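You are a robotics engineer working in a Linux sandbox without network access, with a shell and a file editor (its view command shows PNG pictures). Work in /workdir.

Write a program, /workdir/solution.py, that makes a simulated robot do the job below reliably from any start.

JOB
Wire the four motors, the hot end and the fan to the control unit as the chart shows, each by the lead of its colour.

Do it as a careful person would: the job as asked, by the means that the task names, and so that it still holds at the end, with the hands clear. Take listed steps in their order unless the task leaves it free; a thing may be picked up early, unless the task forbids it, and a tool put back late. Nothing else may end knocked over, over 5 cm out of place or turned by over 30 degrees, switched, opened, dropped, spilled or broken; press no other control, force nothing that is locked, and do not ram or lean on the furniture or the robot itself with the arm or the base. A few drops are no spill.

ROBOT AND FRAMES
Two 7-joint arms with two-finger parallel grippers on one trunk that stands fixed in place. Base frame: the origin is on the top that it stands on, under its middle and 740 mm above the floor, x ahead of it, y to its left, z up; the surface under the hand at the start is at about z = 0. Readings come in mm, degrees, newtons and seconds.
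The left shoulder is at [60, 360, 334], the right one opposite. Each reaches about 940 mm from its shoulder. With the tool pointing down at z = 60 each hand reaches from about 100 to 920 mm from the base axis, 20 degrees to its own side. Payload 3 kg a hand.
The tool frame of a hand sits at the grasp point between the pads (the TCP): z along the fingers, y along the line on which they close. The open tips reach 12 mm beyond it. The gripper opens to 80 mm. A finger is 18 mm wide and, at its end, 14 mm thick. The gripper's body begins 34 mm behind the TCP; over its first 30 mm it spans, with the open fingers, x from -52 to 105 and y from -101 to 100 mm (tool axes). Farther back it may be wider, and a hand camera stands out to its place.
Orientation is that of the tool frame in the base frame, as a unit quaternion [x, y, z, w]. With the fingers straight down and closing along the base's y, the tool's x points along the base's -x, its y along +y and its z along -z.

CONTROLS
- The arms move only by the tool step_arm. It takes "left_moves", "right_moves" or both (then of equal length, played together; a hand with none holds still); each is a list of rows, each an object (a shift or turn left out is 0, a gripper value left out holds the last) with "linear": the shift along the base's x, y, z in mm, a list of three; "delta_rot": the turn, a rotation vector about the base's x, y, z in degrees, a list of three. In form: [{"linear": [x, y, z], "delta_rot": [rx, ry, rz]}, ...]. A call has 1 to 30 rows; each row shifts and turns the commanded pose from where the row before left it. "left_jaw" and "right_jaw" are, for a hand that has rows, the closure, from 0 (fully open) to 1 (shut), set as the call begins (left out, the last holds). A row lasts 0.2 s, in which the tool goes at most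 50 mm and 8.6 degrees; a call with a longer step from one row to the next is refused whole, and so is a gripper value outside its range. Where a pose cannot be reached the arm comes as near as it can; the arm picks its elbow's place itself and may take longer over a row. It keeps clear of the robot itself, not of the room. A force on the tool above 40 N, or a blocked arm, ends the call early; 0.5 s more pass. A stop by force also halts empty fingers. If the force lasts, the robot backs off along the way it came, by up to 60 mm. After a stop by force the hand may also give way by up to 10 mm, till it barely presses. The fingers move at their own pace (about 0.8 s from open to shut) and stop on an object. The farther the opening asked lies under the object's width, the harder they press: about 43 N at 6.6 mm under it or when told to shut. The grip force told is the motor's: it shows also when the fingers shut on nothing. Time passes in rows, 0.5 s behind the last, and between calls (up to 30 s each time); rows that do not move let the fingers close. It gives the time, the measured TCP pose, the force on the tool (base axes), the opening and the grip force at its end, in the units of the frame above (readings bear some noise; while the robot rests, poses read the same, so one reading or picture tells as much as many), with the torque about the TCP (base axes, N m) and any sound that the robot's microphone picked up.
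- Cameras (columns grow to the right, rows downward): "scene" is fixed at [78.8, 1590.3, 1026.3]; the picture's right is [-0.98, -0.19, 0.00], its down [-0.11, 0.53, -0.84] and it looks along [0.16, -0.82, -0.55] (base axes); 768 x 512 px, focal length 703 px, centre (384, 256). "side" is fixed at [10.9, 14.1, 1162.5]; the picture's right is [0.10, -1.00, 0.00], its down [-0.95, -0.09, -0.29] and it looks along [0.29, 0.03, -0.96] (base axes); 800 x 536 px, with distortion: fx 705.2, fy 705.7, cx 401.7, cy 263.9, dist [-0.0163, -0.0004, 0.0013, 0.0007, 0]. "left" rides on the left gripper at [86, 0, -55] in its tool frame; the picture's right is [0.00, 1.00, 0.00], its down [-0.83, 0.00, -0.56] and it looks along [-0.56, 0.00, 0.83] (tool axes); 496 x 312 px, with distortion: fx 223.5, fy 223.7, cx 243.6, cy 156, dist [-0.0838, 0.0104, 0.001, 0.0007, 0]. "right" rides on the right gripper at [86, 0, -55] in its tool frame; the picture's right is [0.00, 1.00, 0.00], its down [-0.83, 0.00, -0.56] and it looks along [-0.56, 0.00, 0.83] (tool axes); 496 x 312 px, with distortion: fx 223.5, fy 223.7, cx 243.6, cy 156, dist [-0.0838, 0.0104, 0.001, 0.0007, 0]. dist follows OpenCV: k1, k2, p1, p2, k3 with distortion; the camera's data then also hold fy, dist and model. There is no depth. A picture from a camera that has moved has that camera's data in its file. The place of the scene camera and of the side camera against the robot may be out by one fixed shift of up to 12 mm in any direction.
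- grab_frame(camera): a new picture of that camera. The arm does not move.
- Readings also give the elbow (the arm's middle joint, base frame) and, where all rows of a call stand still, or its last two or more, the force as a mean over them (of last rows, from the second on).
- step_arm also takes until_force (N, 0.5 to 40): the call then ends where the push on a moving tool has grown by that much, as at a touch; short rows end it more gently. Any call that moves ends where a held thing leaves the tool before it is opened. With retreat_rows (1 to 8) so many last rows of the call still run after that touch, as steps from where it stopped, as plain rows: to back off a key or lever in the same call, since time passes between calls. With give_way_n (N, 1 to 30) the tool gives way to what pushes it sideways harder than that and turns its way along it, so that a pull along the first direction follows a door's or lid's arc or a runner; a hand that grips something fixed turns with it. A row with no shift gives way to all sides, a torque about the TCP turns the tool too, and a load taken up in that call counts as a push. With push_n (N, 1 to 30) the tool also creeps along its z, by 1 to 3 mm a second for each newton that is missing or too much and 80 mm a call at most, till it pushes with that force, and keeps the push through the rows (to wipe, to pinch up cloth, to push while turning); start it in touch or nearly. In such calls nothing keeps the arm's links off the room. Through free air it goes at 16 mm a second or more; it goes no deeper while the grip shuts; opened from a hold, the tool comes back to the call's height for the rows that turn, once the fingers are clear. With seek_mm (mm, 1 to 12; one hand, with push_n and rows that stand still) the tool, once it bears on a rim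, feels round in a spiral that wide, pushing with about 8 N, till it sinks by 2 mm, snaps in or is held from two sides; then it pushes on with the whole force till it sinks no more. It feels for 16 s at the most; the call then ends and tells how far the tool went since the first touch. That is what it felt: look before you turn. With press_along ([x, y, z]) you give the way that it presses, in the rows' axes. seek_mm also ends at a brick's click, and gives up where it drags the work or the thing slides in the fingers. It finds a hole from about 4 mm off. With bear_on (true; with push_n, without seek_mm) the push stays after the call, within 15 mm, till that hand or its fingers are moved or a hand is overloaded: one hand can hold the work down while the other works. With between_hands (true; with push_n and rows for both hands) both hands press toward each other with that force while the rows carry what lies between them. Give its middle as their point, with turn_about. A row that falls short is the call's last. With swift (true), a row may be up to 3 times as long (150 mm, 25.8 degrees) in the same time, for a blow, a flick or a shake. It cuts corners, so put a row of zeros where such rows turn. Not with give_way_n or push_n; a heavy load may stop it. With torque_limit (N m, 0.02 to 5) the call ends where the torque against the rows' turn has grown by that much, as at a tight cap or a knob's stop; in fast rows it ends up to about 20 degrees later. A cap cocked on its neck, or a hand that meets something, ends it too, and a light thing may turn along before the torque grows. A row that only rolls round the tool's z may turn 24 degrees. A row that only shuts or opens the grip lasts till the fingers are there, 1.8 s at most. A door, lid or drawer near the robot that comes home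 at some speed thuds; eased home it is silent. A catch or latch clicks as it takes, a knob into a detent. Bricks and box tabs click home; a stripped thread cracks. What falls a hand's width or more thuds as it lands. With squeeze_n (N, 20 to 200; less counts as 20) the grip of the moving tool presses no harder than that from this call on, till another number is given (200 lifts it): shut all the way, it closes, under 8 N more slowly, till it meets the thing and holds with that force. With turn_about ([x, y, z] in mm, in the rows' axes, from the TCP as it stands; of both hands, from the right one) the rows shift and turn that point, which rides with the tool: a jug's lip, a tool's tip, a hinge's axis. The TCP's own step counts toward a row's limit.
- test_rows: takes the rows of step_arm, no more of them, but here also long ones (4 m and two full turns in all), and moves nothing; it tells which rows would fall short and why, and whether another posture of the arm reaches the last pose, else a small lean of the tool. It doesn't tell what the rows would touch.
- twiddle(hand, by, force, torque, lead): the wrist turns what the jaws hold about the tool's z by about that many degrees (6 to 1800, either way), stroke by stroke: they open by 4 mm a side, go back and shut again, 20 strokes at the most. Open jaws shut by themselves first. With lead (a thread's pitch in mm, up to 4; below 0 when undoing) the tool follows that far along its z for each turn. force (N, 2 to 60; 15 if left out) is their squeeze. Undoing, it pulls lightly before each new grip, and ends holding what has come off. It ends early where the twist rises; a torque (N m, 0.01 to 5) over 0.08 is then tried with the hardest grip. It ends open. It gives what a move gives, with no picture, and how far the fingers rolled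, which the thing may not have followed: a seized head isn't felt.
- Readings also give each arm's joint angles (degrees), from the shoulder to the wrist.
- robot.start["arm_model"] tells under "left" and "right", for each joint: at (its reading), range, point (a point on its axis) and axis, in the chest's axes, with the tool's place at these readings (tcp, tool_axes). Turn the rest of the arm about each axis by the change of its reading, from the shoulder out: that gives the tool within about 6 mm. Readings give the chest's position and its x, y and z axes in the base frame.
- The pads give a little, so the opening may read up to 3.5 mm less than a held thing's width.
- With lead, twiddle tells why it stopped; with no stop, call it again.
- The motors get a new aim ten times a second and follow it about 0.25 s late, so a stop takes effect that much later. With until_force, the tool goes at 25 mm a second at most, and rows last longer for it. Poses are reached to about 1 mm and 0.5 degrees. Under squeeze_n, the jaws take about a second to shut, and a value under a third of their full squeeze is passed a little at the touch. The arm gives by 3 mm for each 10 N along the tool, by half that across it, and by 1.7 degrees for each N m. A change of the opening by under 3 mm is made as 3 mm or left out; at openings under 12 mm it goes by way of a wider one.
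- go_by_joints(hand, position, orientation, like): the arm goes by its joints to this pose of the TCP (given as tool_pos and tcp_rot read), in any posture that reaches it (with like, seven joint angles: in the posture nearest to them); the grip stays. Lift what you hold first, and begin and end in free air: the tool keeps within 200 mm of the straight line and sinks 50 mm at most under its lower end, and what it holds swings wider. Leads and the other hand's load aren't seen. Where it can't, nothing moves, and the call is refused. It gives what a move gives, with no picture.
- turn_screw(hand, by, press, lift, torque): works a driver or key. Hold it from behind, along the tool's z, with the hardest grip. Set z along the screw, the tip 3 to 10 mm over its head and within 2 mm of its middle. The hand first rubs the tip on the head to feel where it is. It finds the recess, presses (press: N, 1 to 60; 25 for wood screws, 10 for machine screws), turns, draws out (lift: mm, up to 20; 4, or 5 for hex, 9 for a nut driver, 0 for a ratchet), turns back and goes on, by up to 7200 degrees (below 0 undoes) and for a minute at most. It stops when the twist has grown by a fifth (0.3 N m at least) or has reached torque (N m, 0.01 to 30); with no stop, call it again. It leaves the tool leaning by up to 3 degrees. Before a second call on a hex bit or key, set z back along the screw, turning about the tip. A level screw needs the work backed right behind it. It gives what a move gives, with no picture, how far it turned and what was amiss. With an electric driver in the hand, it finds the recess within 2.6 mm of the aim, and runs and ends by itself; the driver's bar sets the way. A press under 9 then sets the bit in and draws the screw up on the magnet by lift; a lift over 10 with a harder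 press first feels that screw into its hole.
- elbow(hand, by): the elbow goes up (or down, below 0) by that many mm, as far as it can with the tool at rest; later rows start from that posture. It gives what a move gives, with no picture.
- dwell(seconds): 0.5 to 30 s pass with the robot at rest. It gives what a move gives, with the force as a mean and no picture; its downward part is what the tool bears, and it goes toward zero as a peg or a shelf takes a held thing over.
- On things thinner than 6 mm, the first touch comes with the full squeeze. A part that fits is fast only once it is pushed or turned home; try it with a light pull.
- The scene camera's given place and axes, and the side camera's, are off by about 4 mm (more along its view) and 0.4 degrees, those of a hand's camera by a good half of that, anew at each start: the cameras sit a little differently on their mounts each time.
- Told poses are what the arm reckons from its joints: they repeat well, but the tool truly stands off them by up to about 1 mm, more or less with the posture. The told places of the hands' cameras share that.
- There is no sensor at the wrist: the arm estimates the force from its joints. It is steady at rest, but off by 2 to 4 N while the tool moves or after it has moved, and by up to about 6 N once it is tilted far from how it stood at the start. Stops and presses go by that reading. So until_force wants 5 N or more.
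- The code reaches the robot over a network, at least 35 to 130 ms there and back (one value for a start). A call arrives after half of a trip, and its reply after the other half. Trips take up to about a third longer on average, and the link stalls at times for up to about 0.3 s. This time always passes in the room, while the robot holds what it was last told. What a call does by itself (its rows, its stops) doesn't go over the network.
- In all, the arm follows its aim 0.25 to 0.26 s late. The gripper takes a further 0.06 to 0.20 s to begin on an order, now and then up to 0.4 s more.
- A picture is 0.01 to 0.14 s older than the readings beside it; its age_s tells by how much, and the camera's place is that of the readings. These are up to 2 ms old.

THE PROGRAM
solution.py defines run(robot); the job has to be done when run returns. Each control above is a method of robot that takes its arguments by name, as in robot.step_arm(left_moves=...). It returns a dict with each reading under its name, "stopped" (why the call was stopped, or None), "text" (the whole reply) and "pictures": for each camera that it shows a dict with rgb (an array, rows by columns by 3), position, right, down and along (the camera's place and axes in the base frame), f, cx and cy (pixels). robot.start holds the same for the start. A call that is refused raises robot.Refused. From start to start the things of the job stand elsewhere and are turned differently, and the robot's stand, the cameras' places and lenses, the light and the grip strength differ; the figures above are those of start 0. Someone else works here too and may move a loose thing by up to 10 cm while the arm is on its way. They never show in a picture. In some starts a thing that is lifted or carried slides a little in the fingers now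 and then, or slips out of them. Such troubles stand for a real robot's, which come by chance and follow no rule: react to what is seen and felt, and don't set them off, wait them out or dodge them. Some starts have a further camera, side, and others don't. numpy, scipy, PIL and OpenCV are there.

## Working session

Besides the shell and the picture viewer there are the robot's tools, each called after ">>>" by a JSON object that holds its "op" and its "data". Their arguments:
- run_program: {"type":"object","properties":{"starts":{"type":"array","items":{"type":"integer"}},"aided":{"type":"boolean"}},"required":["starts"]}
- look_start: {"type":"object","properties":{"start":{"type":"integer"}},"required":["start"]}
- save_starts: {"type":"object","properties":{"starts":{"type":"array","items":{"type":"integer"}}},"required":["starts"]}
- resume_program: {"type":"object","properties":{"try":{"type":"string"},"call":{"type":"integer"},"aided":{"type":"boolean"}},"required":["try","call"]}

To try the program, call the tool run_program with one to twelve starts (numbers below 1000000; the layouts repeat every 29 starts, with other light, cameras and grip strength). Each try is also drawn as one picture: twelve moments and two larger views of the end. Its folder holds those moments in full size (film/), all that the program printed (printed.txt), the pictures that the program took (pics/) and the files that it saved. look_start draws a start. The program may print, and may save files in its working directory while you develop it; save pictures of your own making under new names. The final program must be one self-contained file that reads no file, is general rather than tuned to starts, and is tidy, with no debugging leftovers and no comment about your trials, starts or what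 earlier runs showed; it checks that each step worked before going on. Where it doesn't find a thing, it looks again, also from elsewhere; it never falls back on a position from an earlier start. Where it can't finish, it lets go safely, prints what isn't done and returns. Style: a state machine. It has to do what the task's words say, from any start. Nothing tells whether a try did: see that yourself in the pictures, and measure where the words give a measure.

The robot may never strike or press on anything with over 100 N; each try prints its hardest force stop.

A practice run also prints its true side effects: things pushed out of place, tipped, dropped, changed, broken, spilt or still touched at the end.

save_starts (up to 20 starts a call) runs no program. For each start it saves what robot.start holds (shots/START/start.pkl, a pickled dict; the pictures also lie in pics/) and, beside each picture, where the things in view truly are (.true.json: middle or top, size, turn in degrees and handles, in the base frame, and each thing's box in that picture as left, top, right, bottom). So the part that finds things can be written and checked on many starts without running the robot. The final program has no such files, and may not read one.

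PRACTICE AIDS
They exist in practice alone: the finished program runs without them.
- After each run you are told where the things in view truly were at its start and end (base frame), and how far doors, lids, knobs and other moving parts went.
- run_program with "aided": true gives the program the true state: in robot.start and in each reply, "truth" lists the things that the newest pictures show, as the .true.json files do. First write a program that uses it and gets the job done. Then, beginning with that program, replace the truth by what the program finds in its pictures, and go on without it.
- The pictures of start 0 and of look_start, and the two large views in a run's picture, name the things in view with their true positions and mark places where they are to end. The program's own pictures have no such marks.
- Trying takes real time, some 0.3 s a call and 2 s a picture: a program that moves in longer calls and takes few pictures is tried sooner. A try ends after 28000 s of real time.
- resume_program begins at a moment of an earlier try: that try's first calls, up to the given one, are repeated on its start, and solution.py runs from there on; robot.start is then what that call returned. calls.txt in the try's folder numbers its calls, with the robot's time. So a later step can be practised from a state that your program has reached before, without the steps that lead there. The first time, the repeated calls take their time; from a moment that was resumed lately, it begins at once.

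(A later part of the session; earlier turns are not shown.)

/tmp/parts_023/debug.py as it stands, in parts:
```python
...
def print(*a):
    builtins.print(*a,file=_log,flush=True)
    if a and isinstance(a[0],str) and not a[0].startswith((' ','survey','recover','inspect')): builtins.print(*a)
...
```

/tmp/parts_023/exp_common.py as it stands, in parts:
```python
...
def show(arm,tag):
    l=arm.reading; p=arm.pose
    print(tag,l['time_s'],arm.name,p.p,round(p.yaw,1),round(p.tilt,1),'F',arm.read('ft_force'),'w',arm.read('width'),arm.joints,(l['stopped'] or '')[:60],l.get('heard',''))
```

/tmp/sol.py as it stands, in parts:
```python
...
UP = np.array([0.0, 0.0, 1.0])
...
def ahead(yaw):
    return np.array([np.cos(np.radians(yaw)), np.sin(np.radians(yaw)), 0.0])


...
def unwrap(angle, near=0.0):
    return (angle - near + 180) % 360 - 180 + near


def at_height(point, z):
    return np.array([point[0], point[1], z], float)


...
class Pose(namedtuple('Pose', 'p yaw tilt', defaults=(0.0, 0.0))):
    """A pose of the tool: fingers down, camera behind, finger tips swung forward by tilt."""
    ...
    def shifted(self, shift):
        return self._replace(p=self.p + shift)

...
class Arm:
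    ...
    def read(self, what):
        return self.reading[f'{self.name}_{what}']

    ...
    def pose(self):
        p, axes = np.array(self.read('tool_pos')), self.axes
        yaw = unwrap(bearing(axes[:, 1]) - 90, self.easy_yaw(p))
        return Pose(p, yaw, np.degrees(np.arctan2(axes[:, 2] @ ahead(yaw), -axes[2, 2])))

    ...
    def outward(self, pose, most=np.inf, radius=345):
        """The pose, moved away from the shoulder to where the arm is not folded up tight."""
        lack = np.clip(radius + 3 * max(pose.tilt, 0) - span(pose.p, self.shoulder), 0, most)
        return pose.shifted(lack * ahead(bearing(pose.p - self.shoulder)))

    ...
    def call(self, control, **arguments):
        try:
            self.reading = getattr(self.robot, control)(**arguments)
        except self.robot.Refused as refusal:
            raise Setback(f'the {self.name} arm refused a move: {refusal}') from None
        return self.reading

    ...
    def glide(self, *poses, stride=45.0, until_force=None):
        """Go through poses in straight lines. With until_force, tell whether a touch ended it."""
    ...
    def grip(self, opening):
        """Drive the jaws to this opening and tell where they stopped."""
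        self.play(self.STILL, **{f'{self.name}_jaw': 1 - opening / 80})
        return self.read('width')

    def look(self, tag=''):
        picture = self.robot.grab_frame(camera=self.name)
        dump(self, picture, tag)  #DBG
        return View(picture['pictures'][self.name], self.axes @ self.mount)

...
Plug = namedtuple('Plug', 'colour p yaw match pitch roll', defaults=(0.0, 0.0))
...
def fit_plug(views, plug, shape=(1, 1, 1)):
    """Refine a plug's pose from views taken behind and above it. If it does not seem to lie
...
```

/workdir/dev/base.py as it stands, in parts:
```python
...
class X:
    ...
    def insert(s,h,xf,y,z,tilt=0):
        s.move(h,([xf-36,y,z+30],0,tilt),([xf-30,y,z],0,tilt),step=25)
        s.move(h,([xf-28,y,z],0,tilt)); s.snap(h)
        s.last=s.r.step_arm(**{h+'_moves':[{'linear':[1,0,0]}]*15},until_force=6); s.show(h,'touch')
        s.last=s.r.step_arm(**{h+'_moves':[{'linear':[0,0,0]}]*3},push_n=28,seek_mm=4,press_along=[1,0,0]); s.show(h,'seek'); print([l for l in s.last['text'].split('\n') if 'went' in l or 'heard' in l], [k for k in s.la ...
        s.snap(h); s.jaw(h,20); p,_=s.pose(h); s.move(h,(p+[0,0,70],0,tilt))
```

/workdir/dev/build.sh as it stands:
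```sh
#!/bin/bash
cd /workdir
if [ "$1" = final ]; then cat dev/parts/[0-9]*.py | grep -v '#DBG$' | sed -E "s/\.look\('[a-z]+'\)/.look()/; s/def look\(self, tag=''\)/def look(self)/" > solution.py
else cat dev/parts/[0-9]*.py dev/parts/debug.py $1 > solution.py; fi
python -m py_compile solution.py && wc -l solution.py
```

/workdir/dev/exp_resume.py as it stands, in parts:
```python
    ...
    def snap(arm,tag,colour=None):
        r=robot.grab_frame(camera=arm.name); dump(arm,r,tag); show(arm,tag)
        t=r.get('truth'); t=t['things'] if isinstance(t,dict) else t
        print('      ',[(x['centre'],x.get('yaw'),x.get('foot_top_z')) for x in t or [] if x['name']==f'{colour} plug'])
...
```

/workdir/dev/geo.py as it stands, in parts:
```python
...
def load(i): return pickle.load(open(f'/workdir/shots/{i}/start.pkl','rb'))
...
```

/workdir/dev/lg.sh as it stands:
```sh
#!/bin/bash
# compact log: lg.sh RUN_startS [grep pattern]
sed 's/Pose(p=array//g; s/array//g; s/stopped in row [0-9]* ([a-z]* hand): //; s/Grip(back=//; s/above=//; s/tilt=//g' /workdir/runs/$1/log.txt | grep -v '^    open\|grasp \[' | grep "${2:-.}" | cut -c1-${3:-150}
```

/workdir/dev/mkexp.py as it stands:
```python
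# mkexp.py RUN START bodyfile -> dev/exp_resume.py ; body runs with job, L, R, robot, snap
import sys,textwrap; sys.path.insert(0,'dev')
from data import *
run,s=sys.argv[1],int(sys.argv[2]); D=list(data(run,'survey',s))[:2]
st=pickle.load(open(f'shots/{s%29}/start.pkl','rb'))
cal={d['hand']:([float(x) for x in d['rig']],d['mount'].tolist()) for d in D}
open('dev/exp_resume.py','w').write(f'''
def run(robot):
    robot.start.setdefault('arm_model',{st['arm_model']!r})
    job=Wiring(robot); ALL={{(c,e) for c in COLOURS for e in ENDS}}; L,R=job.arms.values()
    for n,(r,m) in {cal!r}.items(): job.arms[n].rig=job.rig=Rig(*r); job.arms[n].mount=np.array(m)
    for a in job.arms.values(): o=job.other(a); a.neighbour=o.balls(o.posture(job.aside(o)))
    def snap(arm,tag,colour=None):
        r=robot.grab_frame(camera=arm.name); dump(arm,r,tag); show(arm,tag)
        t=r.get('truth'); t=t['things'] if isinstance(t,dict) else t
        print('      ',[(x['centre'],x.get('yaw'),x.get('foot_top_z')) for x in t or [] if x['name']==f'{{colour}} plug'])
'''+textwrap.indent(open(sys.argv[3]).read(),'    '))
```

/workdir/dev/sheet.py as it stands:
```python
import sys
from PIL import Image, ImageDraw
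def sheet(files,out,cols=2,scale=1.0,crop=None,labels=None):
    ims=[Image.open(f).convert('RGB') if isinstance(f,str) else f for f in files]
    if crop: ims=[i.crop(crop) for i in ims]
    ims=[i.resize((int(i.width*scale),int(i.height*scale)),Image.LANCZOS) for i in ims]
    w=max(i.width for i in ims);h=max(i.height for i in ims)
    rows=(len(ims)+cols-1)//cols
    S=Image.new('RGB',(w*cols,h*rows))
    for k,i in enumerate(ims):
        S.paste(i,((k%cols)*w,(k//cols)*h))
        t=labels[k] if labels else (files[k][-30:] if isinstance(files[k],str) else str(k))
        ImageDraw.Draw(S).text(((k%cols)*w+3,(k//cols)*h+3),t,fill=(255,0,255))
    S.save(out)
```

```bash
cd /workdir && sed -n '44,52p;92,112p' runs/024_start10/log.txt | sed 's/grasp \[[^]]*\] \[[^]]*\]/grasp/' | cut -c1-150; echo ----; sed -n '148,165p' runs/020_start0/log.txt | sed 's/grasp \[[^]]*\] \[[^]]*\]/grasp/' | cut -c1-150; echo ---; tail -12 runs/021_start0/log.txt | sed 's/grasp \[[^]]*\] \[[^]]*\]/grasp/' | cut -c1-150; echo; sed -n '79,99p' runs/024_start23/log.txt | sed 's/grasp \[[^]]*\] \[[^]]*\]/grasp/' | cut -c1-150; python - <<'E'
import json,glob
n=0
for s in range(29):
    for f in glob.glob(f'shots/{s}/pics/*scene*.true.json'):
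        d=json.load(open(f))
        for t in (d if isinstance(d,list) else d['things']):
            if t['name'].endswith('plug'):
                n+=1
                if t['foot_top_z'][1]>12: print(s,t['name'],t['centre'],t['foot_top_z'])
print(n)
E
```

```text
    open [451.9  -8.   46.9] -0.3 -0.5 F [-1.1, 1.7, 0.5] w 20.3  
survey t 216.4 real 256 d 30 seated 2
  options [(45, 'blue', 'l', 'device'), (98, 'purple', 'r', 'device'), (149, 'yellow', 'l', 'device'), (272, 'red', 'l', 'device'), (307, 'green', 'r'
  plan left blue device 45 (array([324., 116.]), -90.0) Grip(back=2, above=10.3, tilt=0, opening=26)
  plug [327.1 119.3   7.6] [-90.   4.   0.] 0.57
    grasp [326.4 120.5  17.4] -90.2 4.5 F [-1.1, -0.9, 3.2] w 10.1  
survey t 237.7 real 275 d 34 seated 2
  options [(75, 'purple', 'r', 'device'), (145, 'yellow', 'l', 'device'), (153, 'blue', 'l', 'device'), (272, 'red', 'l', 'device'), (279, 'green', 'r
  plan right purple device 75 (array([252., -26.]), 110.0) Grip(back=9, above=11.5, tilt=9, opening=26)
    open [451.7  23.6  47.9] 0.6 -0.0 F [0.7, 1.2, 1.0] w 19.9  
survey t 416.5 real 513 d 61 seated 6
  options [(155, 'blue', 'l', 'device'), (273, 'red', 'l', 'device'), (310, 'green', 'l', 'device')]
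  plan left blue device 155 (array([343., 117.]), -80.0) Grip(back=2, above=10.3, tilt=0, opening=26)
  plug [345.2 119.8   7.9] [-82.   4.  -0.] 0.57
    grasp [344.8 122.1  18.8] -81.9 3.8 F [-0.6, -1.3, 4.5] w 10.1  
survey t 436.6 real 533 d 65 seated 6
  options [(267, 'blue', 'l', 'device'), (273, 'red', 'l', 'device'), (332, 'green', 'l', 'device'), (396, 'blue', 'l', 'pull'), (577, 'blue', 'l', 's
  plan left blue device 267 (array([326., 115.]), -90.0) Grip(back=2, above=10.3, tilt=0, opening=26)
  plug [327.9 119.6   7.9] [-89.   4.  -0.] 0.57
    grasp [327.5 121.8  17.9] -89.0 4.1 F [-0.3, -2.0, 2.7] w 10.1  
survey t 456.5 real 554 d 69 seated 6
  options [(273, 'red', 'l', 'device'), (310, 'green', 'l', 'device'), (376, 'blue', 'l', 'device'), (395, 'blue', 'l', 'pull'), (576, 'blue', 'l', 's
  plan left red device 273 (array([335., 520.]), 100.0) Grip(back=2, above=10.3, tilt=0, opening=26)
  plug [337.2 518.7   5.2] [108.  -1.   0.] 0.64
    grasp [337.9 516.4  15.8] 107.6 -0.3 F [-1.2, -1.5, 4.1] w 15.2  
  held [  2.4  -1.  -11.2] [-0.1 -1.  -0.6] [ 0.8 -2.5] 0.61 15.2 [-1.3, -0.8, 1.2]
  held [  3.   -0.1 -10.4] [0.6 0.9 0.8] [ 0.4 -0.2] 0.67 15.2 [-2.2, -1.6, 2.7]
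    push [-0.9 -0.2 -0.9] [449.8 189.8  46.5] -0.3 -0.3 F [-20.9, -1.7, 4.4] w 15.2  snap
    open [449.9 189.8  46.6] -0.3 -0.3 F [-2.5, -1.3, 2.1] w 20.3  
survey t 494.7 real 608 d 75 seated 7
----
Setback: the purple plug does not show clearly
recover t 601.2 real 739 d 102 seated 11
survey t 603.5 real 740 d 102 seated 11
  options [(220, 'purple', 'r', 'unit'), (330, 'purple', 'r', 'sweep'), (370, 'purple', 'r', 'shift')]
  plan right purple unit 220 (array([231.,  81.]), 40.0) Grip(back=2, above=10.3, tilt=0)
  plug [239.2  83.7  -4.6] [38.6  0.3  2.6  0.3  0.1]
Setback: the purple plug does not show clearly
recover t 616.2 real 750 d 106 seated 11
survey t 618.3 real 751 d 106 seated 11
  options [(330, 'purple', 'r', 'unit'), (330, 'purple', 'r', 'sweep'), (480, 'purple', 'r', 'shift')]
  plan right purple unit 330 (array([231.,  82.]), 40.0) Grip(back=2, above=10.3, tilt=0)
  plug [235.7  80.5   7.1] [40.5 -2.1 -0.9  0.3  0.3]
    grasp [235.4  79.6  16.7] 40.5 -2.2 F [0.8, -0.9, 0.3] w 10.2  
Setback: the jaws stopped at 10.2 mm, not at the width of the purple plug
recover t 632.8 real 762 d 110 seated 11
survey t 635.0 real 766 d 110 seated 11
  options [(330, 'purple', 'r', 'sweep'), (440, 'purple', 'r', 'unit'), (590, 'purple', 'r', 'shift')]
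  plan right purple sweep 330 None None
---
  options [(568, 'orange', 'r', 'device'), (892, 'yellow', 'r', 'device'), (1593, 'orange', 'r', 'sweep'), (1597, 'yellow', 'r', 'sweep'), (1992, 'yel
  plan right orange device 568 (array([ 361., -174.]), 80.0) Grip(back=9, above=12, tilt=9)
  plug [ 347.  -173.2    5.3] [109.  -5.   3.] 0.23
    grasp [ 350.1 -181.2   17.4] 109.0 4.5 F [1.3, -0.3, 0.9] w 3.6  
Setback: the jaws stopped at 3.6 mm, not at the width of the orange plug
recover t 1147.3 real 1212 d 96 seated 7
survey t 1149.8 real 1218 d 96 seated 7
  options [(678, 'orange', 'r', 'device'), (891, 'yellow', 'r', 'device'), (1593, 'orange', 'r', 'sweep'), (1596, 'yellow', 'r', 'sweep'), (1991, 'yel
  plan right orange device 678 (array([ 362., -172.]), 70.0) Grip(back=9, above=12, tilt=9)
Setback: the orange plug is no longer where it lay
finish t 1161.6 real 1226 d 99 seated 7
Not done: green lead at the control unit, yellow lead at the motor E, yellow lead at the control unit, orange lead at the hot end, orange lead at the 

survey t 346.0 real 475 d 51 seated 6
  options [(216, 'yellow', 'r', 'device'), (339, 'green', 'l', 'device'), (356, 'blue', 'l', 'device')]
  plan right yellow device 216 (array([316.,  46.]), 120.0) Grip(back=2, above=11.5, tilt=0, opening=26)
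  plug [317.1  45.2   5.2] [119.   1.   1.] 0.61
    grasp [317.1  43.5  17.1] 119.6 1.5 F [0.3, -0.9, -0.3] w 15.1  
  held [  1.   -0.4 -11.6] [-0.2 -0.4  0.3] [1.7 0. ] 0.67 15.1 [1.5, -1.4, -0.3]
  held [  1.   -0.1 -11.6] [-0.   0.4  0.1] [-0.1  0. ] 0.72 15.1 [-0.1, -0.6, 0.3]
    push [-0.5  0.  -1. ] [ 454.3 -289.8   47.6] -0.2 -0.6 F [-21.2, 0.0, 4.4] w 15.1  snap
    open [ 454.4 -289.9   47.6] -0.2 -0.5 F [-1.3, -1.1, 0.5] w 20.2  
survey t 400.5 real 619 d 57 seated 7
  options [(-975, 'yellow', 'r', 'unit'), (88, 'green', 'l', 'device'), (536, 'blue', 'l', 'device')]
  plan right yellow unit -975 (array([279., -69.]), 140.0) Grip(back=2, above=11.5, tilt=0, opening=26)
  plug [280.7 -63.6   8.7] [129.  -0.  10.] 0.45
    grasp [281.6 -64.7  21. ] 128.3 -0.3 F [0.3, -1.2, 0.2] w 10.3  
survey t 421.4 real 649 d 61 seated 7
  options [(-865, 'yellow', 'r', 'unit'), (88, 'green', 'l', 'device'), (496, 'blue', 'l', 'device')]
  plan right yellow unit -865 (array([292., -57.]), 130.0) Grip(back=2, above=11.5, tilt=0, opening=26)
  plug [294.4 -51.2  10. ] [120.  -1.  10.] 0.46
    grasp [295.4 -52.6  21.5] 120.4 -1.8 F [0.2, -1.2, -0.3] w 10.3  
survey t 441.3 real 676 d 65 seated 7
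  options [(-848, 'yellow', 'r', 'pull'), (-755, 'yellow', 'r', 'unit'), (-670, 'yellow', 'r', 'sweep'), (88, 'green', 'l', 'device'), (524, 'blue', '
0 blue plug [330.0, 389.0, 6.0] [0.0, 13.0]
4 yellow plug [234.0, -298.0, 6.0] [0.0, 13.0]
7 green plug [412.0, 172.0, 8.0] [1.0, 16.0]
9 blue plug [377.0, 477.0, 9.0] [3.0, 16.0]
10 green plug [296.0, 377.0, 7.0] [0.0, 15.0]
12 yellow plug [168.0, 121.0, 8.0] [0.0, 15.0]
16 red plug [387.0, 189.0, 8.0] [0.0, 16.0]
25 green plug [406.0, 464.0, 8.0] [0.0, 16.0]
28 yellow plug [267.0, -285.0, 6.0] [0.0, 13.0]
290
```

```bash
cd /workdir && grep -n -A4 "plan.*blue" runs/024_start10/log.txt | sed 's/grasp \[[^]]*\] \[[^]]*\]/grasp/' | grep -v options | cut -c1-150; python - <<'E'
import json,glob
for s in (10,7,16,25,12):
    for f in glob.glob(f'shots/{s}/pics/*scene*.true.json'):
        d=json.load(open(f))
        for t in (d if isinstance(d,list) else d['things']):
            if t['name'].endswith('plug') and (s==10 and 'blue' in t['name'] or t['foot_top_z'][1]>12): print(s,{k:v for k,v in t.items() if k!='box'})
E
```

```text
13:  plan left blue pull -475 (array([374., 202.]), 293.7630515848282) Grip(back=0, above=10.5, tilt=0, opening=16)
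14-    pinch [1.6 0.7 0. ] to [329. 200.  16.] -90 [375.9 203.3  13.8] -66.1 -0.1 F [-2.2, -1.0, 1.9] w 16.0  
15-    pinched [375.8 203.3  13.7] -66.1 -0.1 F [-2.1, -1.0, 2.2] w 3.1  
16-    pulled False [328.7 199.6  46.1] -90.2 -0.0 F [-1.5, -1.7, 3.3] w 3.1  
17-survey t 101.5 real 119 d 14 seated 0
--
47:  plan left blue device 45 (array([324., 116.]), -90.0) Grip(back=2, above=10.3, tilt=0, opening=26)
48-  plug [327.1 119.3   7.6] [-90.   4.   0.] 0.57
49-    grasp [326.4 120.5  17.4] -90.2 4.5 F [-1.1, -0.9, 3.2] w 10.1  
50-survey t 237.7 real 275 d 34 seated 2
--
95:  plan left blue device 155 (array([343., 117.]), -80.0) Grip(back=2, above=10.3, tilt=0, opening=26)
96-  plug [345.2 119.8   7.9] [-82.   4.  -0.] 0.57
97-    grasp [344.8 122.1  18.8] -81.9 3.8 F [-0.6, -1.3, 4.5] w 10.1  
98-survey t 436.6 real 533 d 65 seated 6
100:  plan left blue device 267 (array([326., 115.]), -90.0) Grip(back=2, above=10.3, tilt=0, opening=26)
101-  plug [327.9 119.6   7.9] [-89.   4.  -0.] 0.57
102-    grasp [327.5 121.8  17.9] -89.0 4.1 F [-0.3, -2.0, 2.7] w 10.1  
103-survey t 456.5 real 554 d 69 seated 6
--
141:  plan left blue pull 453 (array([332., 225.]), 275.7506303494164) Grip(back=0, above=10.5, tilt=0, opening=16)
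142-    pinch [1.8 0.2 0. ] to [329. 150.  16.] -90 [334.3 225.   13.6] -84.2 0.2 F [-0.4, -1.3, 2.1] w 16.4  
143-    pinched [334.3 225.   13.6] -84.2 0.2 F [-0.4, -1.4, 2.1] w 2.7  
144-    pulled False [329.1 149.1  46.3] -90.1 -0.2 F [-2.3, -2.3, 3.3] w 2.7  
145-survey t 644.0 real 840 d 96 seated 10
--
147:  plan right blue device 115 (array([383.,  74.]), -40.0) Grip(back=8, above=10.3, tilt=15, opening=26)
148-  plug [384.9  73.8   7.6] [-43. -15.   0.] 0.63
149-    grasp [378.9  79.   17.7] -43.0 9.0 F [0.2, 0.7, -0.9] w 15.2  
150-  held [  6.6  -0.  -10.8] [ 0.3 -0.   0.3] [  0.6 -23.1] 0.51 15.2 [-0.3, 1.4, -0.3]
151-  held [  6.8  -0.1 -10.7] [ 0.2 -0.   0.2] [ -0.2 -23.1] 0.46 15.2 [-0.6, 2.2, 1.2]
--
156:  plan left blue unit -1000 (array([300.,  55.]), -70.0) Grip(back=2, above=10.3, tilt=0, opening=26)
157-  plug [300.4  54.3   4.8] [-67.   1.   0.] 0.66
158-    grasp [299.1  56.   16. ] -67.6 0.9 F [-0.7, -1.4, 1.6] w 15.2  
159-  held [  2.2   0.3 -11.1] [0.3 0.3 0.1] [-1.4 -1.4] 0.61 15.2 [-0.5, -0.2, -0.5]
160-  held [  2.6  -0.1 -10.3] [ 0.4 -0.4  0.7] [-0.3 -0.1] 0.69 15.2 [-0.9, -1.5, 3.4]
10 {'name': 'green plug', 'centre': [296.0, 377.0, 7.0], 'size': [16.0, 11.0, 40.0], 'yaw': -19.0, 'tilt': 92, 'foot_top_z': [0.0, 15.0]}
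10 {'name': 'blue plug', 'centre': [397.0, 124.0, 6.0], 'size': [16.0, 11.0, 40.0], 'yaw': -162.0, 'tilt': 90, 'foot_top_z': [0.0, 11.0]}
10 {'name': 'blue plug', 'centre': [283.0, 472.0, 6.0], 'size': [16.0, 11.0, 40.0], 'yaw': 18.0, 'tilt': 90, 'foot_top_z': [0.0, 11.0]}
7 {'name': 'green plug', 'centre': [412.0, 172.0, 8.0], 'size': [16.0, 11.0, 40.0], 'yaw': 175.0, 'tilt': 93, 'foot_top_z': [1.0, 16.0]}
16 {'name': 'red plug', 'centre': [387.0, 189.0, 8.0], 'size': [16.0, 11.0, 40.0], 'yaw': -171.0, 'tilt': 94, 'foot_top_z': [0.0, 16.0]}
25 {'name': 'green plug', 'centre': [406.0, 464.0, 8.0], 'size': [16.0, 11.0, 40.0], 'yaw': -2.0, 'tilt': 91, 'foot_top_z': [0.0, 16.0]}
12 {'name': 'yellow plug', 'centre': [168.0, 121.0, 8.0], 'size': [16.0, 11.0, 40.0], 'yaw': -8.0, 'tilt': 89, 'foot_top_z': [0.0, 15.0]}
```

```bash
cd /workdir && ls -t dev/*.txt dev/exp*.py /tmp/*.py /tmp/body* 2>/dev/null | head; for r in 027 028 029 030; do echo == $r; cut -c1-130 runs/${r}_start23/log.txt | head -60 | grep -v "^  *plug" | awk 'NR<=34'; done; sed -n '/def snap/,$p' dev/exp_resume.py
```

```text
dev/exp_resume.py
/tmp/b.py
/tmp/sol.py
/tmp/e1.py
/tmp/post.py
/tmp/lay.py
dev/exp_lim.py
dev/exp_ik.py
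dev/exp_collect.py
/tmp/t.py
== 027
    touch [271.7 -70.   28.4] 149.3 -0.0 F [0.6, -2.1, 1.2] w 30.1 stopped in row 9 (right hand): the force on the to 
       [([265.0, -80.0, 8.0], -142.0, [0.0, 16.0]), ([454.0, -290.0, 36.0], -90.0, [30.0, 42.0])]
    rolled [264.4 -83.2  16.4] 149.3 0.0 F [0.5, -1.2, 0.8] w 30.1  
       [([260.0, -77.0, 11.0], -155.0, [-1.0, 24.0]), ([454.0, -290.0, 36.0], -90.0, [30.0, 42.0])]
    up [261.3 -87.1  56.7] 149.3 -0.0 F [-0.4, -0.4, -0.7] w 30.1  
       [([260.0, -77.0, 10.0], 147.0, [-1.0, 22.0]), ([454.0, -290.0, 36.0], -90.0, [30.0, 42.0])]
   up [260.0, -77.0, 10.0] 147.0 80 [-1.0, 22.0]
    touch [252.2 -86.5  28.8] 147.0 0.0 F [-0.7, -0.8, 0.6] w 30.1 stopped in row 9 (right hand): the force on the to 
       [([260.0, -76.0, 8.0], 146.0, [0.0, 16.0]), ([454.0, -290.0, 36.0], -90.0, [30.0, 42.0])]
    rolled [258.5 -74.5  16.3] 147.0 -0.0 F [-1.0, -1.8, 0.1] w 30.1  
       [([258.0, -75.0, 11.0], 66.0, [-1.0, 23.0]), ([454.0, -290.0, 36.0], -90.0, [30.0, 42.0])]
    up [261.4 -70.9  56. ] 147.0 0.0 F [-0.1, -0.2, -0.8] w 30.1  
       [([253.0, -78.0, 10.0], 147.0, [-1.0, 21.0]), ([454.0, -290.0, 36.0], -90.0, [30.0, 42.0])]
   up [253.0, -78.0, 10.0] 147.0 81 [-1.0, 21.0]
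    touch [259.1 -65.4  28.4] 147.0 -0.0 F [0.3, -1.1, 1.1] w 30.1 stopped in row 9 (right hand): the force on the to 
       [([252.0, -77.0, 8.0], -130.0, [0.0, 16.0]), ([454.0, -290.0, 36.0], -90.0, [30.0, 42.0])]
    rolled [249.8 -78.8  16.6] 147.0 0.4 F [-0.6, -0.7, -0.1] w 30.1  
       [([251.0, -73.0, 10.0], 175.0, [-1.0, 21.0]), ([454.0, -290.0, 36.0], -90.0, [30.0, 42.0])]
    up [246.6 -83.   56.8] 146.9 0.0 F [0.4, -0.9, 1.0] w 30.1  
       [([250.0, -75.0, 10.0], 145.0, [-1.0, 20.0]), ([454.0, -290.0, 36.0], -90.0, [30.0, 42.0])]
   up [250.0, -75.0, 10.0] 145.0 82 [-1.0, 20.0]
== 028
   got 99.93049328152976 None
    laid [ 300.2 -110.4   54.7] 149.4 0.2 F [-0.1, -1.1, -0.3] w 40.1  
       []
   laid [299.0, -106.0, 11.0] 155.0 74 [-2.0, 24.0]
   w 10.3
   got -45.528778583935996 None
    laid [ 300.2 -110.4   55.8] 149.4 -0.1 F [0.6, -1.8, -0.4] w 40.3  
       []
   laid [298.0, -104.0, 13.0] 151.0 69 [-2.0, 27.0]
   w 10.3
    laid [ 299.8 -109.7   54.8] 70.0 0.2 F [-0.2, -1.6, -0.3] w 40.3  
       []
   laid [265.0, -71.0, 18.0] 148.0 44 [-3.0, 39.0]
   w 0.0
    laid [329.8 -89.7  55.7] -0.0 0.3 F [-0.6, -1.7, -0.2] w 40.0  
       []
   laid [251.0, -49.0, 10.0] 135.0 79 [-2.0, 22.0]
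   w 10.3
== 029
    touch [264.4 -84.   28.6] 149.5 -0.3 F [-0.4, -0.8, 1.4] w 11.2 stopped in row 9 (right hand): the force on the to 
       []
    rolled [275.1 -65.4  23.5] 149.1 0.0 F [-1.6, -2.8, 3.9] w 11.3  
       []
   rolled [269.0, -70.0, 5.0] 60.0 90 [0.0, 11.0]
    up [275.  -65.2  47.2] 149.1 0.4 F [0.4, -1.5, -0.4] w 30.1  
       []
   up [258.0, -74.0, 10.0] 130.0 81 [-1.0, 21.0]
   w 10.3
    touch [260.8 -72.2  28.4] 129.9 0.1 F [0.6, 0.0, 1.1] w 11.2 stopped in row 9 (right hand): the force on the to 
       []
    rolled [244.4 -87.   23.4] 129.9 -0.0 F [2.8, 0.1, 3.4] w 11.3  
       []
   rolled [243.0, -79.0, 5.0] -134.0 90 [0.0, 11.0]
    up [243.7 -87.2  47.1] 129.9 0.2 F [-0.4, -0.8, -0.9] w 30.2  
       []
   up [249.0, -66.0, 9.0] 139.0 84 [-1.0, 19.0]
   w 10.1
    touch [247.3 -68.9  28.9] 138.9 0.1 F [-1.2, -0.9, 1.1] w 11.2 stopped in row 8 (right hand): the force on the to 
       []
    rolled [260.6 -52.   23.6] 138.9 -0.1 F [-2.8, -5.9, 8.7] w 11.9  
       []
   rolled [259.0, -56.0, 5.0] 49.0 90 [0.0, 11.0]
    up [261.6 -51.6  46.3] 138.9 -0.1 F [1.1, -0.3, 0.2] w 30.1  
       []
   up [253.0, -65.0, 9.0] 91.0 85 [-1.0, 20.0]
   w 10.1
== 030
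    touch [264.1 -87.5  28.5] 149.4 0.0 F [-0.3, -1.3, 0.5] w 18.2 stopped in row 8 (right hand): the force on the to 
       []
    rolled [269.1 -78.   14.9] 149.4 0.0 F [-0.2, -1.6, 0.2] w 18.2  
       []
   rolled [261.0, -78.0, 10.0] 134.0 80 [-1.0, 22.0]
   w 10.3
    shut [269.1 -77.9  15. ] 149.4 0.0 F [0.0, -1.4, 0.5] w 10.3  
       []
   up [262.0, -75.0, 10.0] 147.0 80 [-1.0, 21.0]
   again w 10.1
    touch [268.3 -70.4  28.6] 147.4 -0.0 F [-0.3, -0.4, 0.8] w 18.2 stopped in row 9 (right hand): the force on the to 
       []
    rolled [260.6 -80.9  14.8] 147.3 -0.1 F [-0.5, -0.9, 0.0] w 18.2  
       []
   rolled [255.0, -74.0, 10.0] 144.0 82 [-1.0, 21.0]
   w 10.3
    shut [260.7 -80.8  14.9] 147.3 -0.1 F [-0.2, -0.7, 0.6] w 10.3  
       []
   up [253.0, -77.0, 10.0] 148.0 82 [-1.0, 20.0]
   again w 10.1
    touch [251.4 -82.4  28.6] 148.0 -0.2 F [0.0, -1.7, 0.7] w 18.2 stopped in row 8 (right hand): the force on the to 
       []
    rolled [257.  -74.7  15.1] 148.0 0.2 F [0.3, -0.9, -0.2] w 18.2  
       []
   rolled [254.0, -74.0, 7.0] 58.0 89 [0.0, 15.0]
   w 16.6
    shut [257.  -74.7  15.2] 148.0 0.1 F [0.3, -0.8, -0.3] w 16.6  
       []
   up [246.0, -80.0, 10.0] 149.0 82 [-1.0, 20.0]
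   again w 10.1
    touch [251.3 -74.5  28.8] 149.0 -0.2 F [0.7, -1.6, 0.1] w 19.1 stopped in row 8 (right hand): the force on the to 
       []
    rolled [244.8 -85.9  15.3] 149.0 0.2 F [0.2, -0.9, 0.0] w 19.1  
       []
    def snap(arm,tag,colour=None):
        r=robot.grab_frame(camera=arm.name); dump(arm,r,tag); show(arm,tag)
        t=r.get('truth'); t=t['things'] if isinstance(t,dict) else t
        print('      ',[(x['centre'],x.get('yaw'),x.get('foot_top_z')) for x in t or [] if x['name']==f'{colour} plug'])
    a=R; c='yellow'
    def where(tag):
        t=robot.grab_frame(camera='right')['truth']; t=t['things'] if isinstance(t,dict) else t
        x=min([x for x in t if x['name']=='yellow plug'],key=lambda x:x['centre'][0]); print('  ',tag,x['centre'],x['yaw'],x['tilt'],x['foot_top_z']); return x
    for side,G,lap,run in ((-1,18.5,3,11),(1,18.5,3,11),(-1,18,2,9),(1,19,4,12)):
        p0=a.pose
        lat=side*ahead(p0.yaw+90)
        a.grip(G)
        top=Pose(at_height(p0.p,37),p0.yaw)
        a.glide(top); top=top.shifted((5.5-lap-G/2)*lat); a.glide(top)
        a.glide(top.shifted(-14*UP),stride=1.5,until_force=5); snap(a,'touch')
        q=top._replace(p=at_height(top.p,11.3))
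        a.glide(*[q.shifted(x*lat+z*UP) for x,z in [(0,16),(run/2,15.7),(run,13.5),(run+1,4)]],stride=2,until_force=20); snap(a,'rolled'); where('rolled')
        w=a.grip(0); print('   w',w); snap(a,'shut')
        a.grip(30); a.glide(a.pose.shifted(25*UP)); a.call('dwell',seconds=1)
        x=where('up'); p=np.array(x['centre']); yaw=x['yaw'] if abs(unwrap(x['yaw']-p0.yaw))<25 else p0.yaw
        g=Pose(at_height(p-2*ahead(yaw),p[2]+10),yaw); a.glide(g.shifted(25*UP),g); w=a.grip(0); print('   again w',w)
        if w>13: break
```

```bash
cd /workdir && ls runs/029_start23 runs/029_start23/film | head -50 | tr '\n' ' '; echo; ls runs/024_start23/d0[5-7]* | tr '\n' ' '; cat dev/svs.py; cat dev/pv.py
```

```text
runs/029_start23: calls.txt d000_touch.pkl d001_rolled.pkl d002_up.pkl d003_touch.pkl d004_rolled.pkl d005_up.pkl d006_touch.pkl d007_rolled.pkl d008_up.pkl film film.png log.txt pics printed.txt solution.py  runs/029_start23/film: 00_511s.png 01_511s.png 02_511s.png 03_541s.png 04_541s.png 05_541s.png 06_541s.png 07_541s.png 08_541s.png 09_567s.png 10_567s.png 11_567s.png 
runs/024_start23/d050_held.pkl runs/024_start23/d051_survey.pkl runs/024_start23/d052_survey.pkl runs/024_start23/d053_high.pkl runs/024_start23/d054_low.pkl runs/024_start23/d055_held.pkl runs/024_start23/d056_held.pkl runs/024_start23/d057_survey.pkl runs/024_start23/d058_survey.pkl runs/024_start23/d059_high.pkl runs/024_start23/d060_low.pkl runs/024_start23/d061_survey.pkl runs/024_start23/d062_survey.pkl runs/024_start23/d063_high.pkl runs/024_start23/d064_low.pkl runs/024_start23/d065_survey.pkl runs/024_start23/d066_survey.pkl runs/024_start23/d067_cable.pkl runs/024_start23/d068_survey.pkl runs/024_start23/d069_survey.pkl runs/024_start23/d070_high.pkl runs/024_start23/d071_low.pkl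 runs/024_start23/d072_survey.pkl runs/024_start23/d073_survey.pkl runs/024_start23/d074_high.pkl runs/024_start23/d075_low.pkl runs/024_start23/d076_survey.pkl runs/024_start23/d077_survey.pkl runs/024_start23/d078_cable.pkl runs/024_start23/d079_survey.pkl # survey pictures of runs as top views:  svs.py "run:start:idx,idx ..." [res]
import sys,time; sys.path.insert(0,'dev')
from t_survey import *
def surveys(run,start):
    D=list(data(run,'survey',start)); out=[]
    for a,b in zip(D[::2],D[1::2]): out.append(([view(S,a),view(S,b)],S.Rig(*b['rig']),a['file'][-15:-11]))
    return out
if __name__=='__main__':
    res=float(sys.argv[2]) if len(sys.argv)>2 else 2.0
    ims=[];lab=[]
    for spec in sys.argv[1].split():
      run,start,idx=spec.split(':'); L=surveys(run,start)
      for i in eval(f'[{idx}]'):
        vs,rig,n=L[i]; sv=S.Survey(vs,rig,set()); im,px=picture(sv,res)
        for c in S.COLOURS:
            for p in sv.plugs[c]: cv2.line(im,px(p.p),px(p.p+40*S.ahead(p.yaw)),RGB[c],1)
        ims.append(Image.fromarray(im).crop((int(100/res),int(50/res),int(1140/res),int(490/res)))); lab.append(f'{start}: {i} {n}')
    sheet(ims,'view/a.png',cols=2 if res<2 else 3,labels=lab)
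# raw pictures of a run: pv.py RUN_startS "i,j,k" [scale] [crop]
import sys,glob,pickle; sys.path.insert(0,'dev')
from sheet import *
fs=[glob.glob(f'runs/{sys.argv[1]}/d{i:03d}_*.pkl')[0] for i in eval(sys.argv[2])]
sc=float(sys.argv[3]) if len(sys.argv)>3 else 1; crop=eval(sys.argv[4]) if len(sys.argv)>4 else None
ims=[Image.fromarray(pickle.load(open(f,'rb'))['pic']['rgb']) for f in fs]
w=(crop[2]-crop[0] if crop else 496)*sc
sheet(ims,'view/a.png',cols=max(1,min(len(ims),int(1560//w))),scale=sc,crop=crop,labels=[f.split('/')[-1][:-4] for f in fs])
```

```bash
cd /workdir && python - <<'E'
import sys,pickle; sys.path.insert(0,'dev')
from PIL import Image
a=Image.open('runs/029_start23/film/11_567s.png'); print(a.size)
ims=[Image.fromarray(pickle.load(open(f'runs/024_start23/d{i:03d}_survey.pkl','rb'))['pic']['rgb']) for i in (58,73)]
W=Image.new('RGB',(1500,640))
for k,im in enumerate(ims): W.paste(im,(0,k*320))
s=a.resize((int(a.width*640/a.height),640)); W.paste(s,(500,0)); W.save('view/a.png')
E
```

```text
(640, 400)
```

View /workdir/view/a.png

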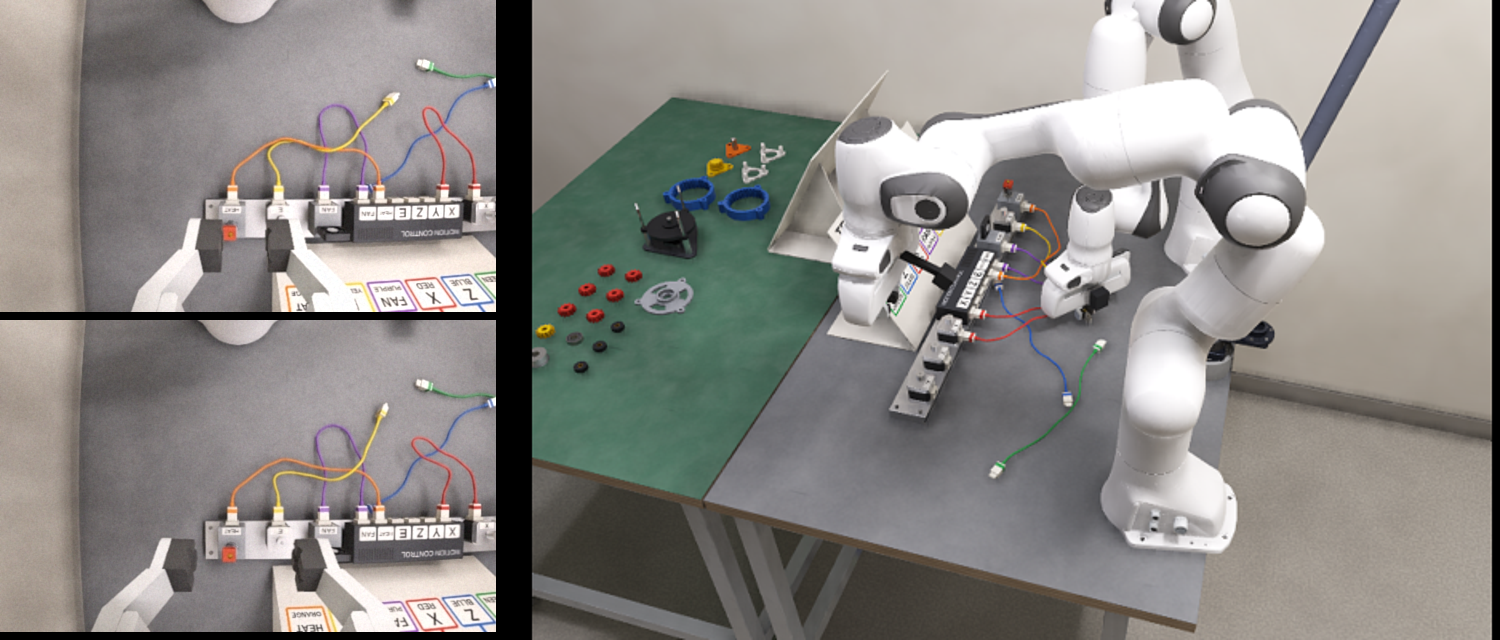

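```bash
cd /workdir && cat > /tmp/b.py <<'E'
a=R; c='yellow'
seat=job.rig.seat('yellow','device')
def where(tag):
    t=robot.grab_frame(camera='right')['truth']; t=t['things'] if isinstance(t,dict) else t
    x=min([x for x in t if x['name']=='yellow plug'],key=lambda x:x['centre'][0]); print('  ',tag,x['centre'],x['yaw'],x['tilt'],x['foot_top_z']); return x
for ang,r,dy in ((133,335,0),(142,335,0),(125,340,10),(115,340,0),(138,345,15),(148,335,-10)):
    p0=a.pose
    g=Pose(at_height(seat+r*ahead(ang),19),ang+dy)
    try:
        a.glide(p0.shifted(15*UP),a.outward(p0.shifted(90*UP),20)); a.glide(g.shifted(60*UP-15*ahead(ang)),g.shifted(25*UP)); show(a,'over')
        a.glide(g,stride=4,until_force=7); show(a,'down')
    except Setback as e: print('  ',e); show(a,'at')
    a.grip(40); a.glide(a.pose.shifted(45*UP)); a.call('dwell',seconds=1)
    x=where(f'laid {ang} {r}'); snap(a,'laid')
    p=np.array(x['centre']); yaw=x['yaw'] if abs(unwrap(x['yaw']-g.yaw))<45 else x['yaw']+90 if abs(unwrap(x['yaw']+90-g.yaw))<45 else x['yaw']-90 if abs(unwrap(x['yaw']-90-g.yaw))<45 else x['yaw']+180
    g=Pose(at_height(p-2*ahead(yaw),p[2]+10),unwrap(yaw,g.yaw))
    try: a.glide(g.shifted(35*UP),g)
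    except Setback as e: print('  ',e)
    w=a.grip(0); print('   again w',w)
    if w<5: break
E
python dev/mkexp.py 024 23 /tmp/b.py && dev/build.sh dev/exp_resume.py
```

```text
1436 solution.py
```

>>> {"op": "resume_program", "data": {"try": "024_start23", "call": 292, "aided": true}}

```text
start 23: the program ran to its end; ended at 580 s after 60 calls; force stops 0; side effects: rig yellow lead a is still touched; picture: runs/031_start23/film.png
truly, at the start (base frame, mm): red lead middle [341.0, 72.0, 3.0]; red plug middle [401.0, -101.0, 6.0], turned -161.0 degrees; red plug middle [281.0, 245.0, 6.0], turned 19.0 degrees; green lead middle [243.0, 197.0, 3.0]; green plug middle [207.0, 16.0, 6.0], turned 163.0 degrees; green plug middle [313.0, 367.0, 6.0], turned -17.0 degrees; blue lead middle [452.0, 175.0, 3.0]; blue plug middle [428.0, -6.0, 6.0], turned 173.0 degrees; blue plug middle [475.0, 357.0, 6.0], turned -7.0 degrees; yellow lead middle [292.0, -188.0, 4.0]; yellow plug middle [248.0, -365.0, 6.0], turned 167.0 degrees; yellow plug middle [333.0, -10.0, 6.0], turned -12.0 degrees; orange lead middle [293.0, -224.0, 3.0]; orange plug middle [321.0, -405.0, 6.0], turned -171.0 degrees; orange plug middle [263.0, -44.0, 6.0], turned 9.0 degrees; purple lead middle [356.0, -290.0, 3.0]
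truly, at the end (base frame, mm): red lead middle [371.0, 21.0, 38.0]; red plug middle [454.0, 20.0, 36.0], turned -90.0 degrees; red plug middle [454.0, 90.0, 36.0], turned -89.0 degrees; green lead middle [243.0, 197.0, 3.0]; green plug middle [207.0, 16.0, 6.0], turned 163.0 degrees; green plug middle [313.0, 367.0, 6.0], turned -17.0 degrees; blue lead middle [342.0, 26.0, 3.0]; blue plug middle [455.0, -115.0, 6.0], turned -151.0 degrees; blue plug middle [235.0, 171.0, 6.0], turned 20.0 degrees; yellow lead middle [299.0, -217.0, 12.0]; yellow plug middle [175.0, -100.0, 11.0], turned -85.0 degrees; yellow plug middle [454.0, -290.0, 36.0], turned -90.0 degrees; orange lead middle [386.0, -238.0, 20.0]; orange plug middle [454.0, -109.0, 36.0], turned -87.0 degrees; orange plug middle [454.0, -370.0, 36.0], turned -91.0 degrees; purple lead middle [358.0, -173.0, 16.0]
```

```bash
cd /workdir && dev/lg.sh 031_start23 | grep -v "^  *\[" | cut -c1-120; python dev/pv.py 031_start23 "0,1,2,3,4,5" 1
```

```text
    over [226.7 -45.1  43.8] 133.2 0.2 F [-0.1, -0.5, 0.1] w 10.1  
    down [227.7 -44.9  19.8] 132.7 0.3 F [0.7, -1.6, 1.5] w 10.1  
   laid 133 335 [239.0, -58.0, 9.0] 137.0 85 [-1.0, 19.0]
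    laid [227.9 -44.7  64.3] 132.7 0.3 F [0.7, -0.6, 0.1] w 40.1  
   again w 10.1
    over [191.  -83.2  44.6] 142.1 0.0 F [0.4, -0.5, 0.5] w 10.1  
    down [192.9 -84.1  19.2] 142.0 0.0 F [-0.5, -1.8, 0.5] w 10.1  
   laid 142 335 [209.0, -92.0, 9.0] 178.0 85 [-1.0, 19.0]
    laid [192.3 -84.3  63.8] 142.0 0.0 F [0.2, -1.0, 0.1] w 40.1  
   again w 10.3
    over [260.3 -11.4  44. ] 135.0 -0.3 F [0.5, -0.5, 0.0] w 10.3  
    down [260.8 -11.1  18.8] 134.6 0.1 F [0.7, -1.5, 0.5] w 10.3  
   laid 125 340 [270.0, -21.0, 10.0] 33.0 90 [0.0, 19.0]
    laid [261.4 -11.   63.8] 134.6 0.1 F [0.3, -1.6, -0.5] w 40.1  
   again w 10.3
    over [312.4  18.2  43.5] 114.8 0.1 F [-0.1, -1.5, 0.2] w 10.3  
    down [312.5  18.3  20.8] 115.3 0.0 F [0.6, -0.5, 0.3] w 10.3 the force on the to 
   laid 115 340 [314.0, -7.0, 10.0] 19.0 90 [0.0, 19.0]
    laid [312.3  17.8  65.7] 115.3 -0.0 F [-0.8, -1.4, -0.6] w 40.1  
   again w 10.3
    over [199.5 -58.3  43.5] 152.7 0.2 F [0.4, -1.5, -0.6] w 10.3  
    down [200.1 -59.3  19.5] 153.3 -0.1 F [0.7, -1.4, -0.7] w 10.1  
   laid 138 345 [208.0, -67.0, 9.0] 55.0 90 [0.0, 18.0]
    laid [199.7 -58.8  64.2] 153.3 -0.2 F [-0.3, -0.3, -0.4] w 40.1  
   again w 10.3
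    over [ 171.5 -112.    44.4] 138.1 0.1 F [-0.5, -1.1, -0.4] w 10.3  
    down [ 171.5 -112.1   19.5] 137.8 0.4 F [0.1, -0.7, 0.0] w 10.3  
   laid 148 335 [176.0, -110.0, 8.0] 95.0 90 [0.0, 16.0]
    laid [ 171.4 -112.7   63.7] 137.8 0.2 F [-0.4, -0.3, -0.4] w 40.1  
   again w 10.3
```

View /workdir/view/a.png

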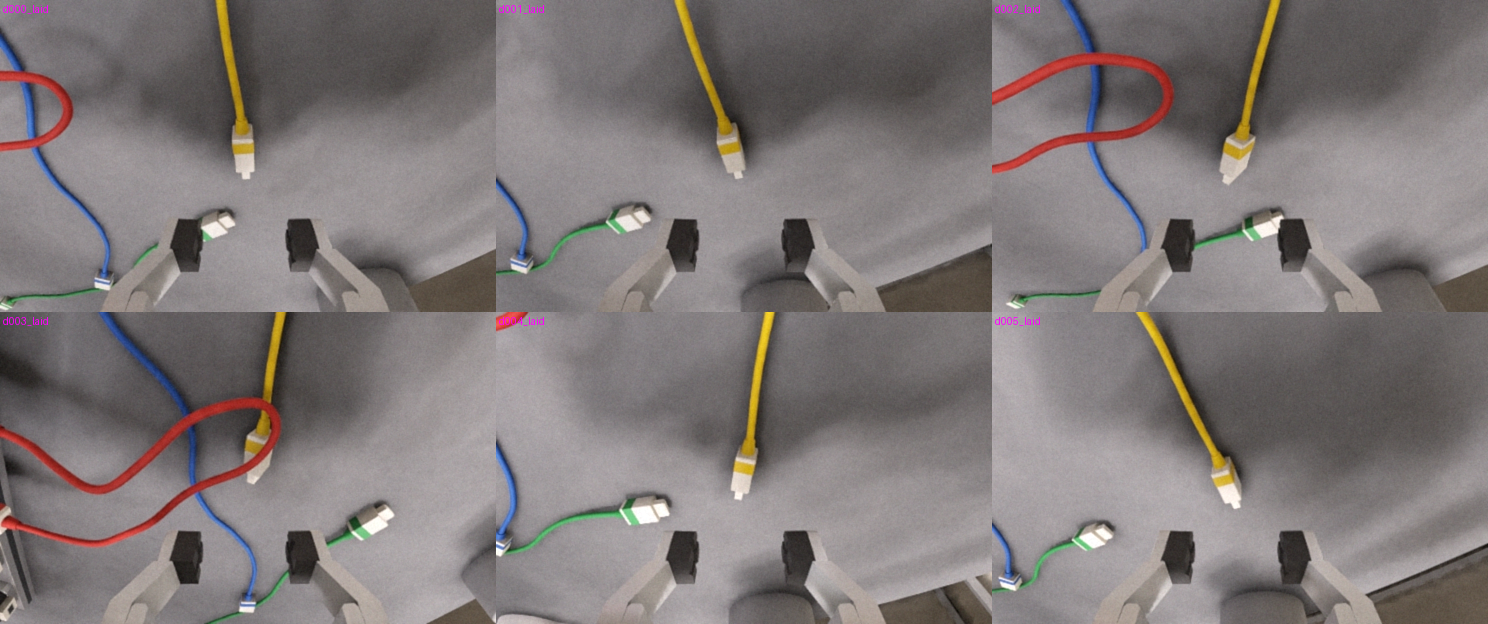

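```bash
cd /workdir && cat > /tmp/b.py <<'E'
a=R; c='yellow'
def where(tag):
    t=robot.grab_frame(camera='right')['truth']; t=t['things'] if isinstance(t,dict) else t
    x=min([x for x in t if x['name']=='yellow plug'],key=lambda x:x['centre'][0]); return x
EDGE=(1,11/16,16/11)
plug=Plug(c,at_height(a.pose.p+2*ahead(a.pose.yaw),9),a.pose.yaw,1)
def refind(plug):
    a.grip(30); a.glide(Pose(at_height(a.pose.p,56),a.pose.yaw)); a.call('dwell',seconds=0.7)
    x=where('up'); plug=plug._replace(p=np.array(x['centre'],float))
    a.glide(Pose(at_height(plug.p,56),plug.yaw))
    f=fit_plug([a.look('low')],plug,EDGE); print('     fit',f.p.round(1),np.round([f.yaw,f.pitch,f.roll]),round(f.match,2),'true',x['centre'],x['foot_top_z'])
    return f
trials=[('sym',s,o,G) for o,G in ((0,17.4),(-1.5,17.4),(1.5,17.4),(0,18.4)) for s in (1,-1)]
for kind,side,off,G in trials:
    plug=refind(plug); lat=side*ahead(plug.yaw+90)
    q=Pose(at_height(plug.p-2*ahead(plug.yaw),11.3),plug.yaw)
    a.grip(12)
    top=q.shifted((-13.5+off)*lat+24*UP); a.glide(top)
    a.glide(top.shifted(-12*UP),stride=1.5,until_force=5); z=a.pose.p[2]
    a.glide(*[q.shifted((x-13.5+off)*lat+h*UP) for x,h in [(0,16),(5.5,17.3),(13,17.5),(19.4,15.8),(23.6,13),(27,9)]],stride=2,until_force=25)
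    x=where('rolled'); e=(np.array(x['centre'])-a.pose.p)@lat
    print('  ',kind,side,off,G,'touch',z,'rolled',x['foot_top_z'],'off',round(e,1),'F',a.read('ft_force'),a.pose.p[2]); snap(a,'rolled')
    a.grip(G); f1=a.read('ft_force')[2]; z1=a.pose.p[2]
    hit=a.glide(a.pose._replace(p=at_height(a.pose.p,15)),stride=1.5,until_force=14); z2=a.pose.p[2]
    w=a.grip(0); x=where('shut'); print('      ==> opened',f1,z1,'down',hit,z2,'w',w,x['foot_top_z']); snap(a,'shut')
E
python dev/mkexp.py 024 23 /tmp/b.py && dev/build.sh dev/exp_resume.py
```

```text
1441 solution.py
```

>>> {"op": "resume_program", "data": {"try": "024_start23", "call": 292, "aided": true}}

```text
start 23: the program ran to its end; ended at 642 s after 136 calls; force stops 3, the hardest at 40 N; side effects: rig yellow lead a is still touched; picture: runs/032_start23/film.png
truly, at the start (base frame, mm): red lead middle [341.0, 72.0, 3.0]; red plug middle [401.0, -101.0, 6.0], turned -161.0 degrees; red plug middle [281.0, 245.0, 6.0], turned 19.0 degrees; green lead middle [243.0, 197.0, 3.0]; green plug middle [207.0, 16.0, 6.0], turned 163.0 degrees; green plug middle [313.0, 367.0, 6.0], turned -17.0 degrees; blue lead middle [452.0, 175.0, 3.0]; blue plug middle [428.0, -6.0, 6.0], turned 173.0 degrees; blue plug middle [475.0, 357.0, 6.0], turned -7.0 degrees; yellow lead middle [292.0, -188.0, 4.0]; yellow plug middle [248.0, -365.0, 6.0], turned 167.0 degrees; yellow plug middle [333.0, -10.0, 6.0], turned -12.0 degrees; orange lead middle [293.0, -224.0, 3.0]; orange plug middle [321.0, -405.0, 6.0], turned -171.0 degrees; orange plug middle [263.0, -44.0, 6.0], turned 9.0 degrees; purple lead middle [356.0, -290.0, 3.0]
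truly, at the end (base frame, mm): red lead middle [371.0, 23.0, 40.0]; red plug middle [454.0, 20.0, 36.0], turned -91.0 degrees; red plug middle [454.0, 90.0, 36.0], turned -91.0 degrees; green lead middle [243.0, 197.0, 3.0]; green plug middle [207.0, 16.0, 6.0], turned 163.0 degrees; green plug middle [313.0, 367.0, 6.0], turned -17.0 degrees; blue lead middle [342.0, 26.0, 3.0]; blue plug middle [455.0, -115.0, 6.0], turned -150.0 degrees; blue plug middle [235.0, 171.0, 6.0], turned 20.0 degrees; yellow lead middle [356.0, -195.0, 14.0]; yellow plug middle [238.0, -80.0, 6.0], turned 59.0 degrees; yellow plug middle [454.0, -290.0, 36.0], turned -90.0 degrees; orange lead middle [386.0, -237.0, 22.0]; orange plug middle [454.0, -108.0, 36.0], turned -88.0 degrees; orange plug middle [454.0, -370.0, 36.0], turned -90.0 degrees; purple lead middle [358.0, -172.0, 16.0]
```

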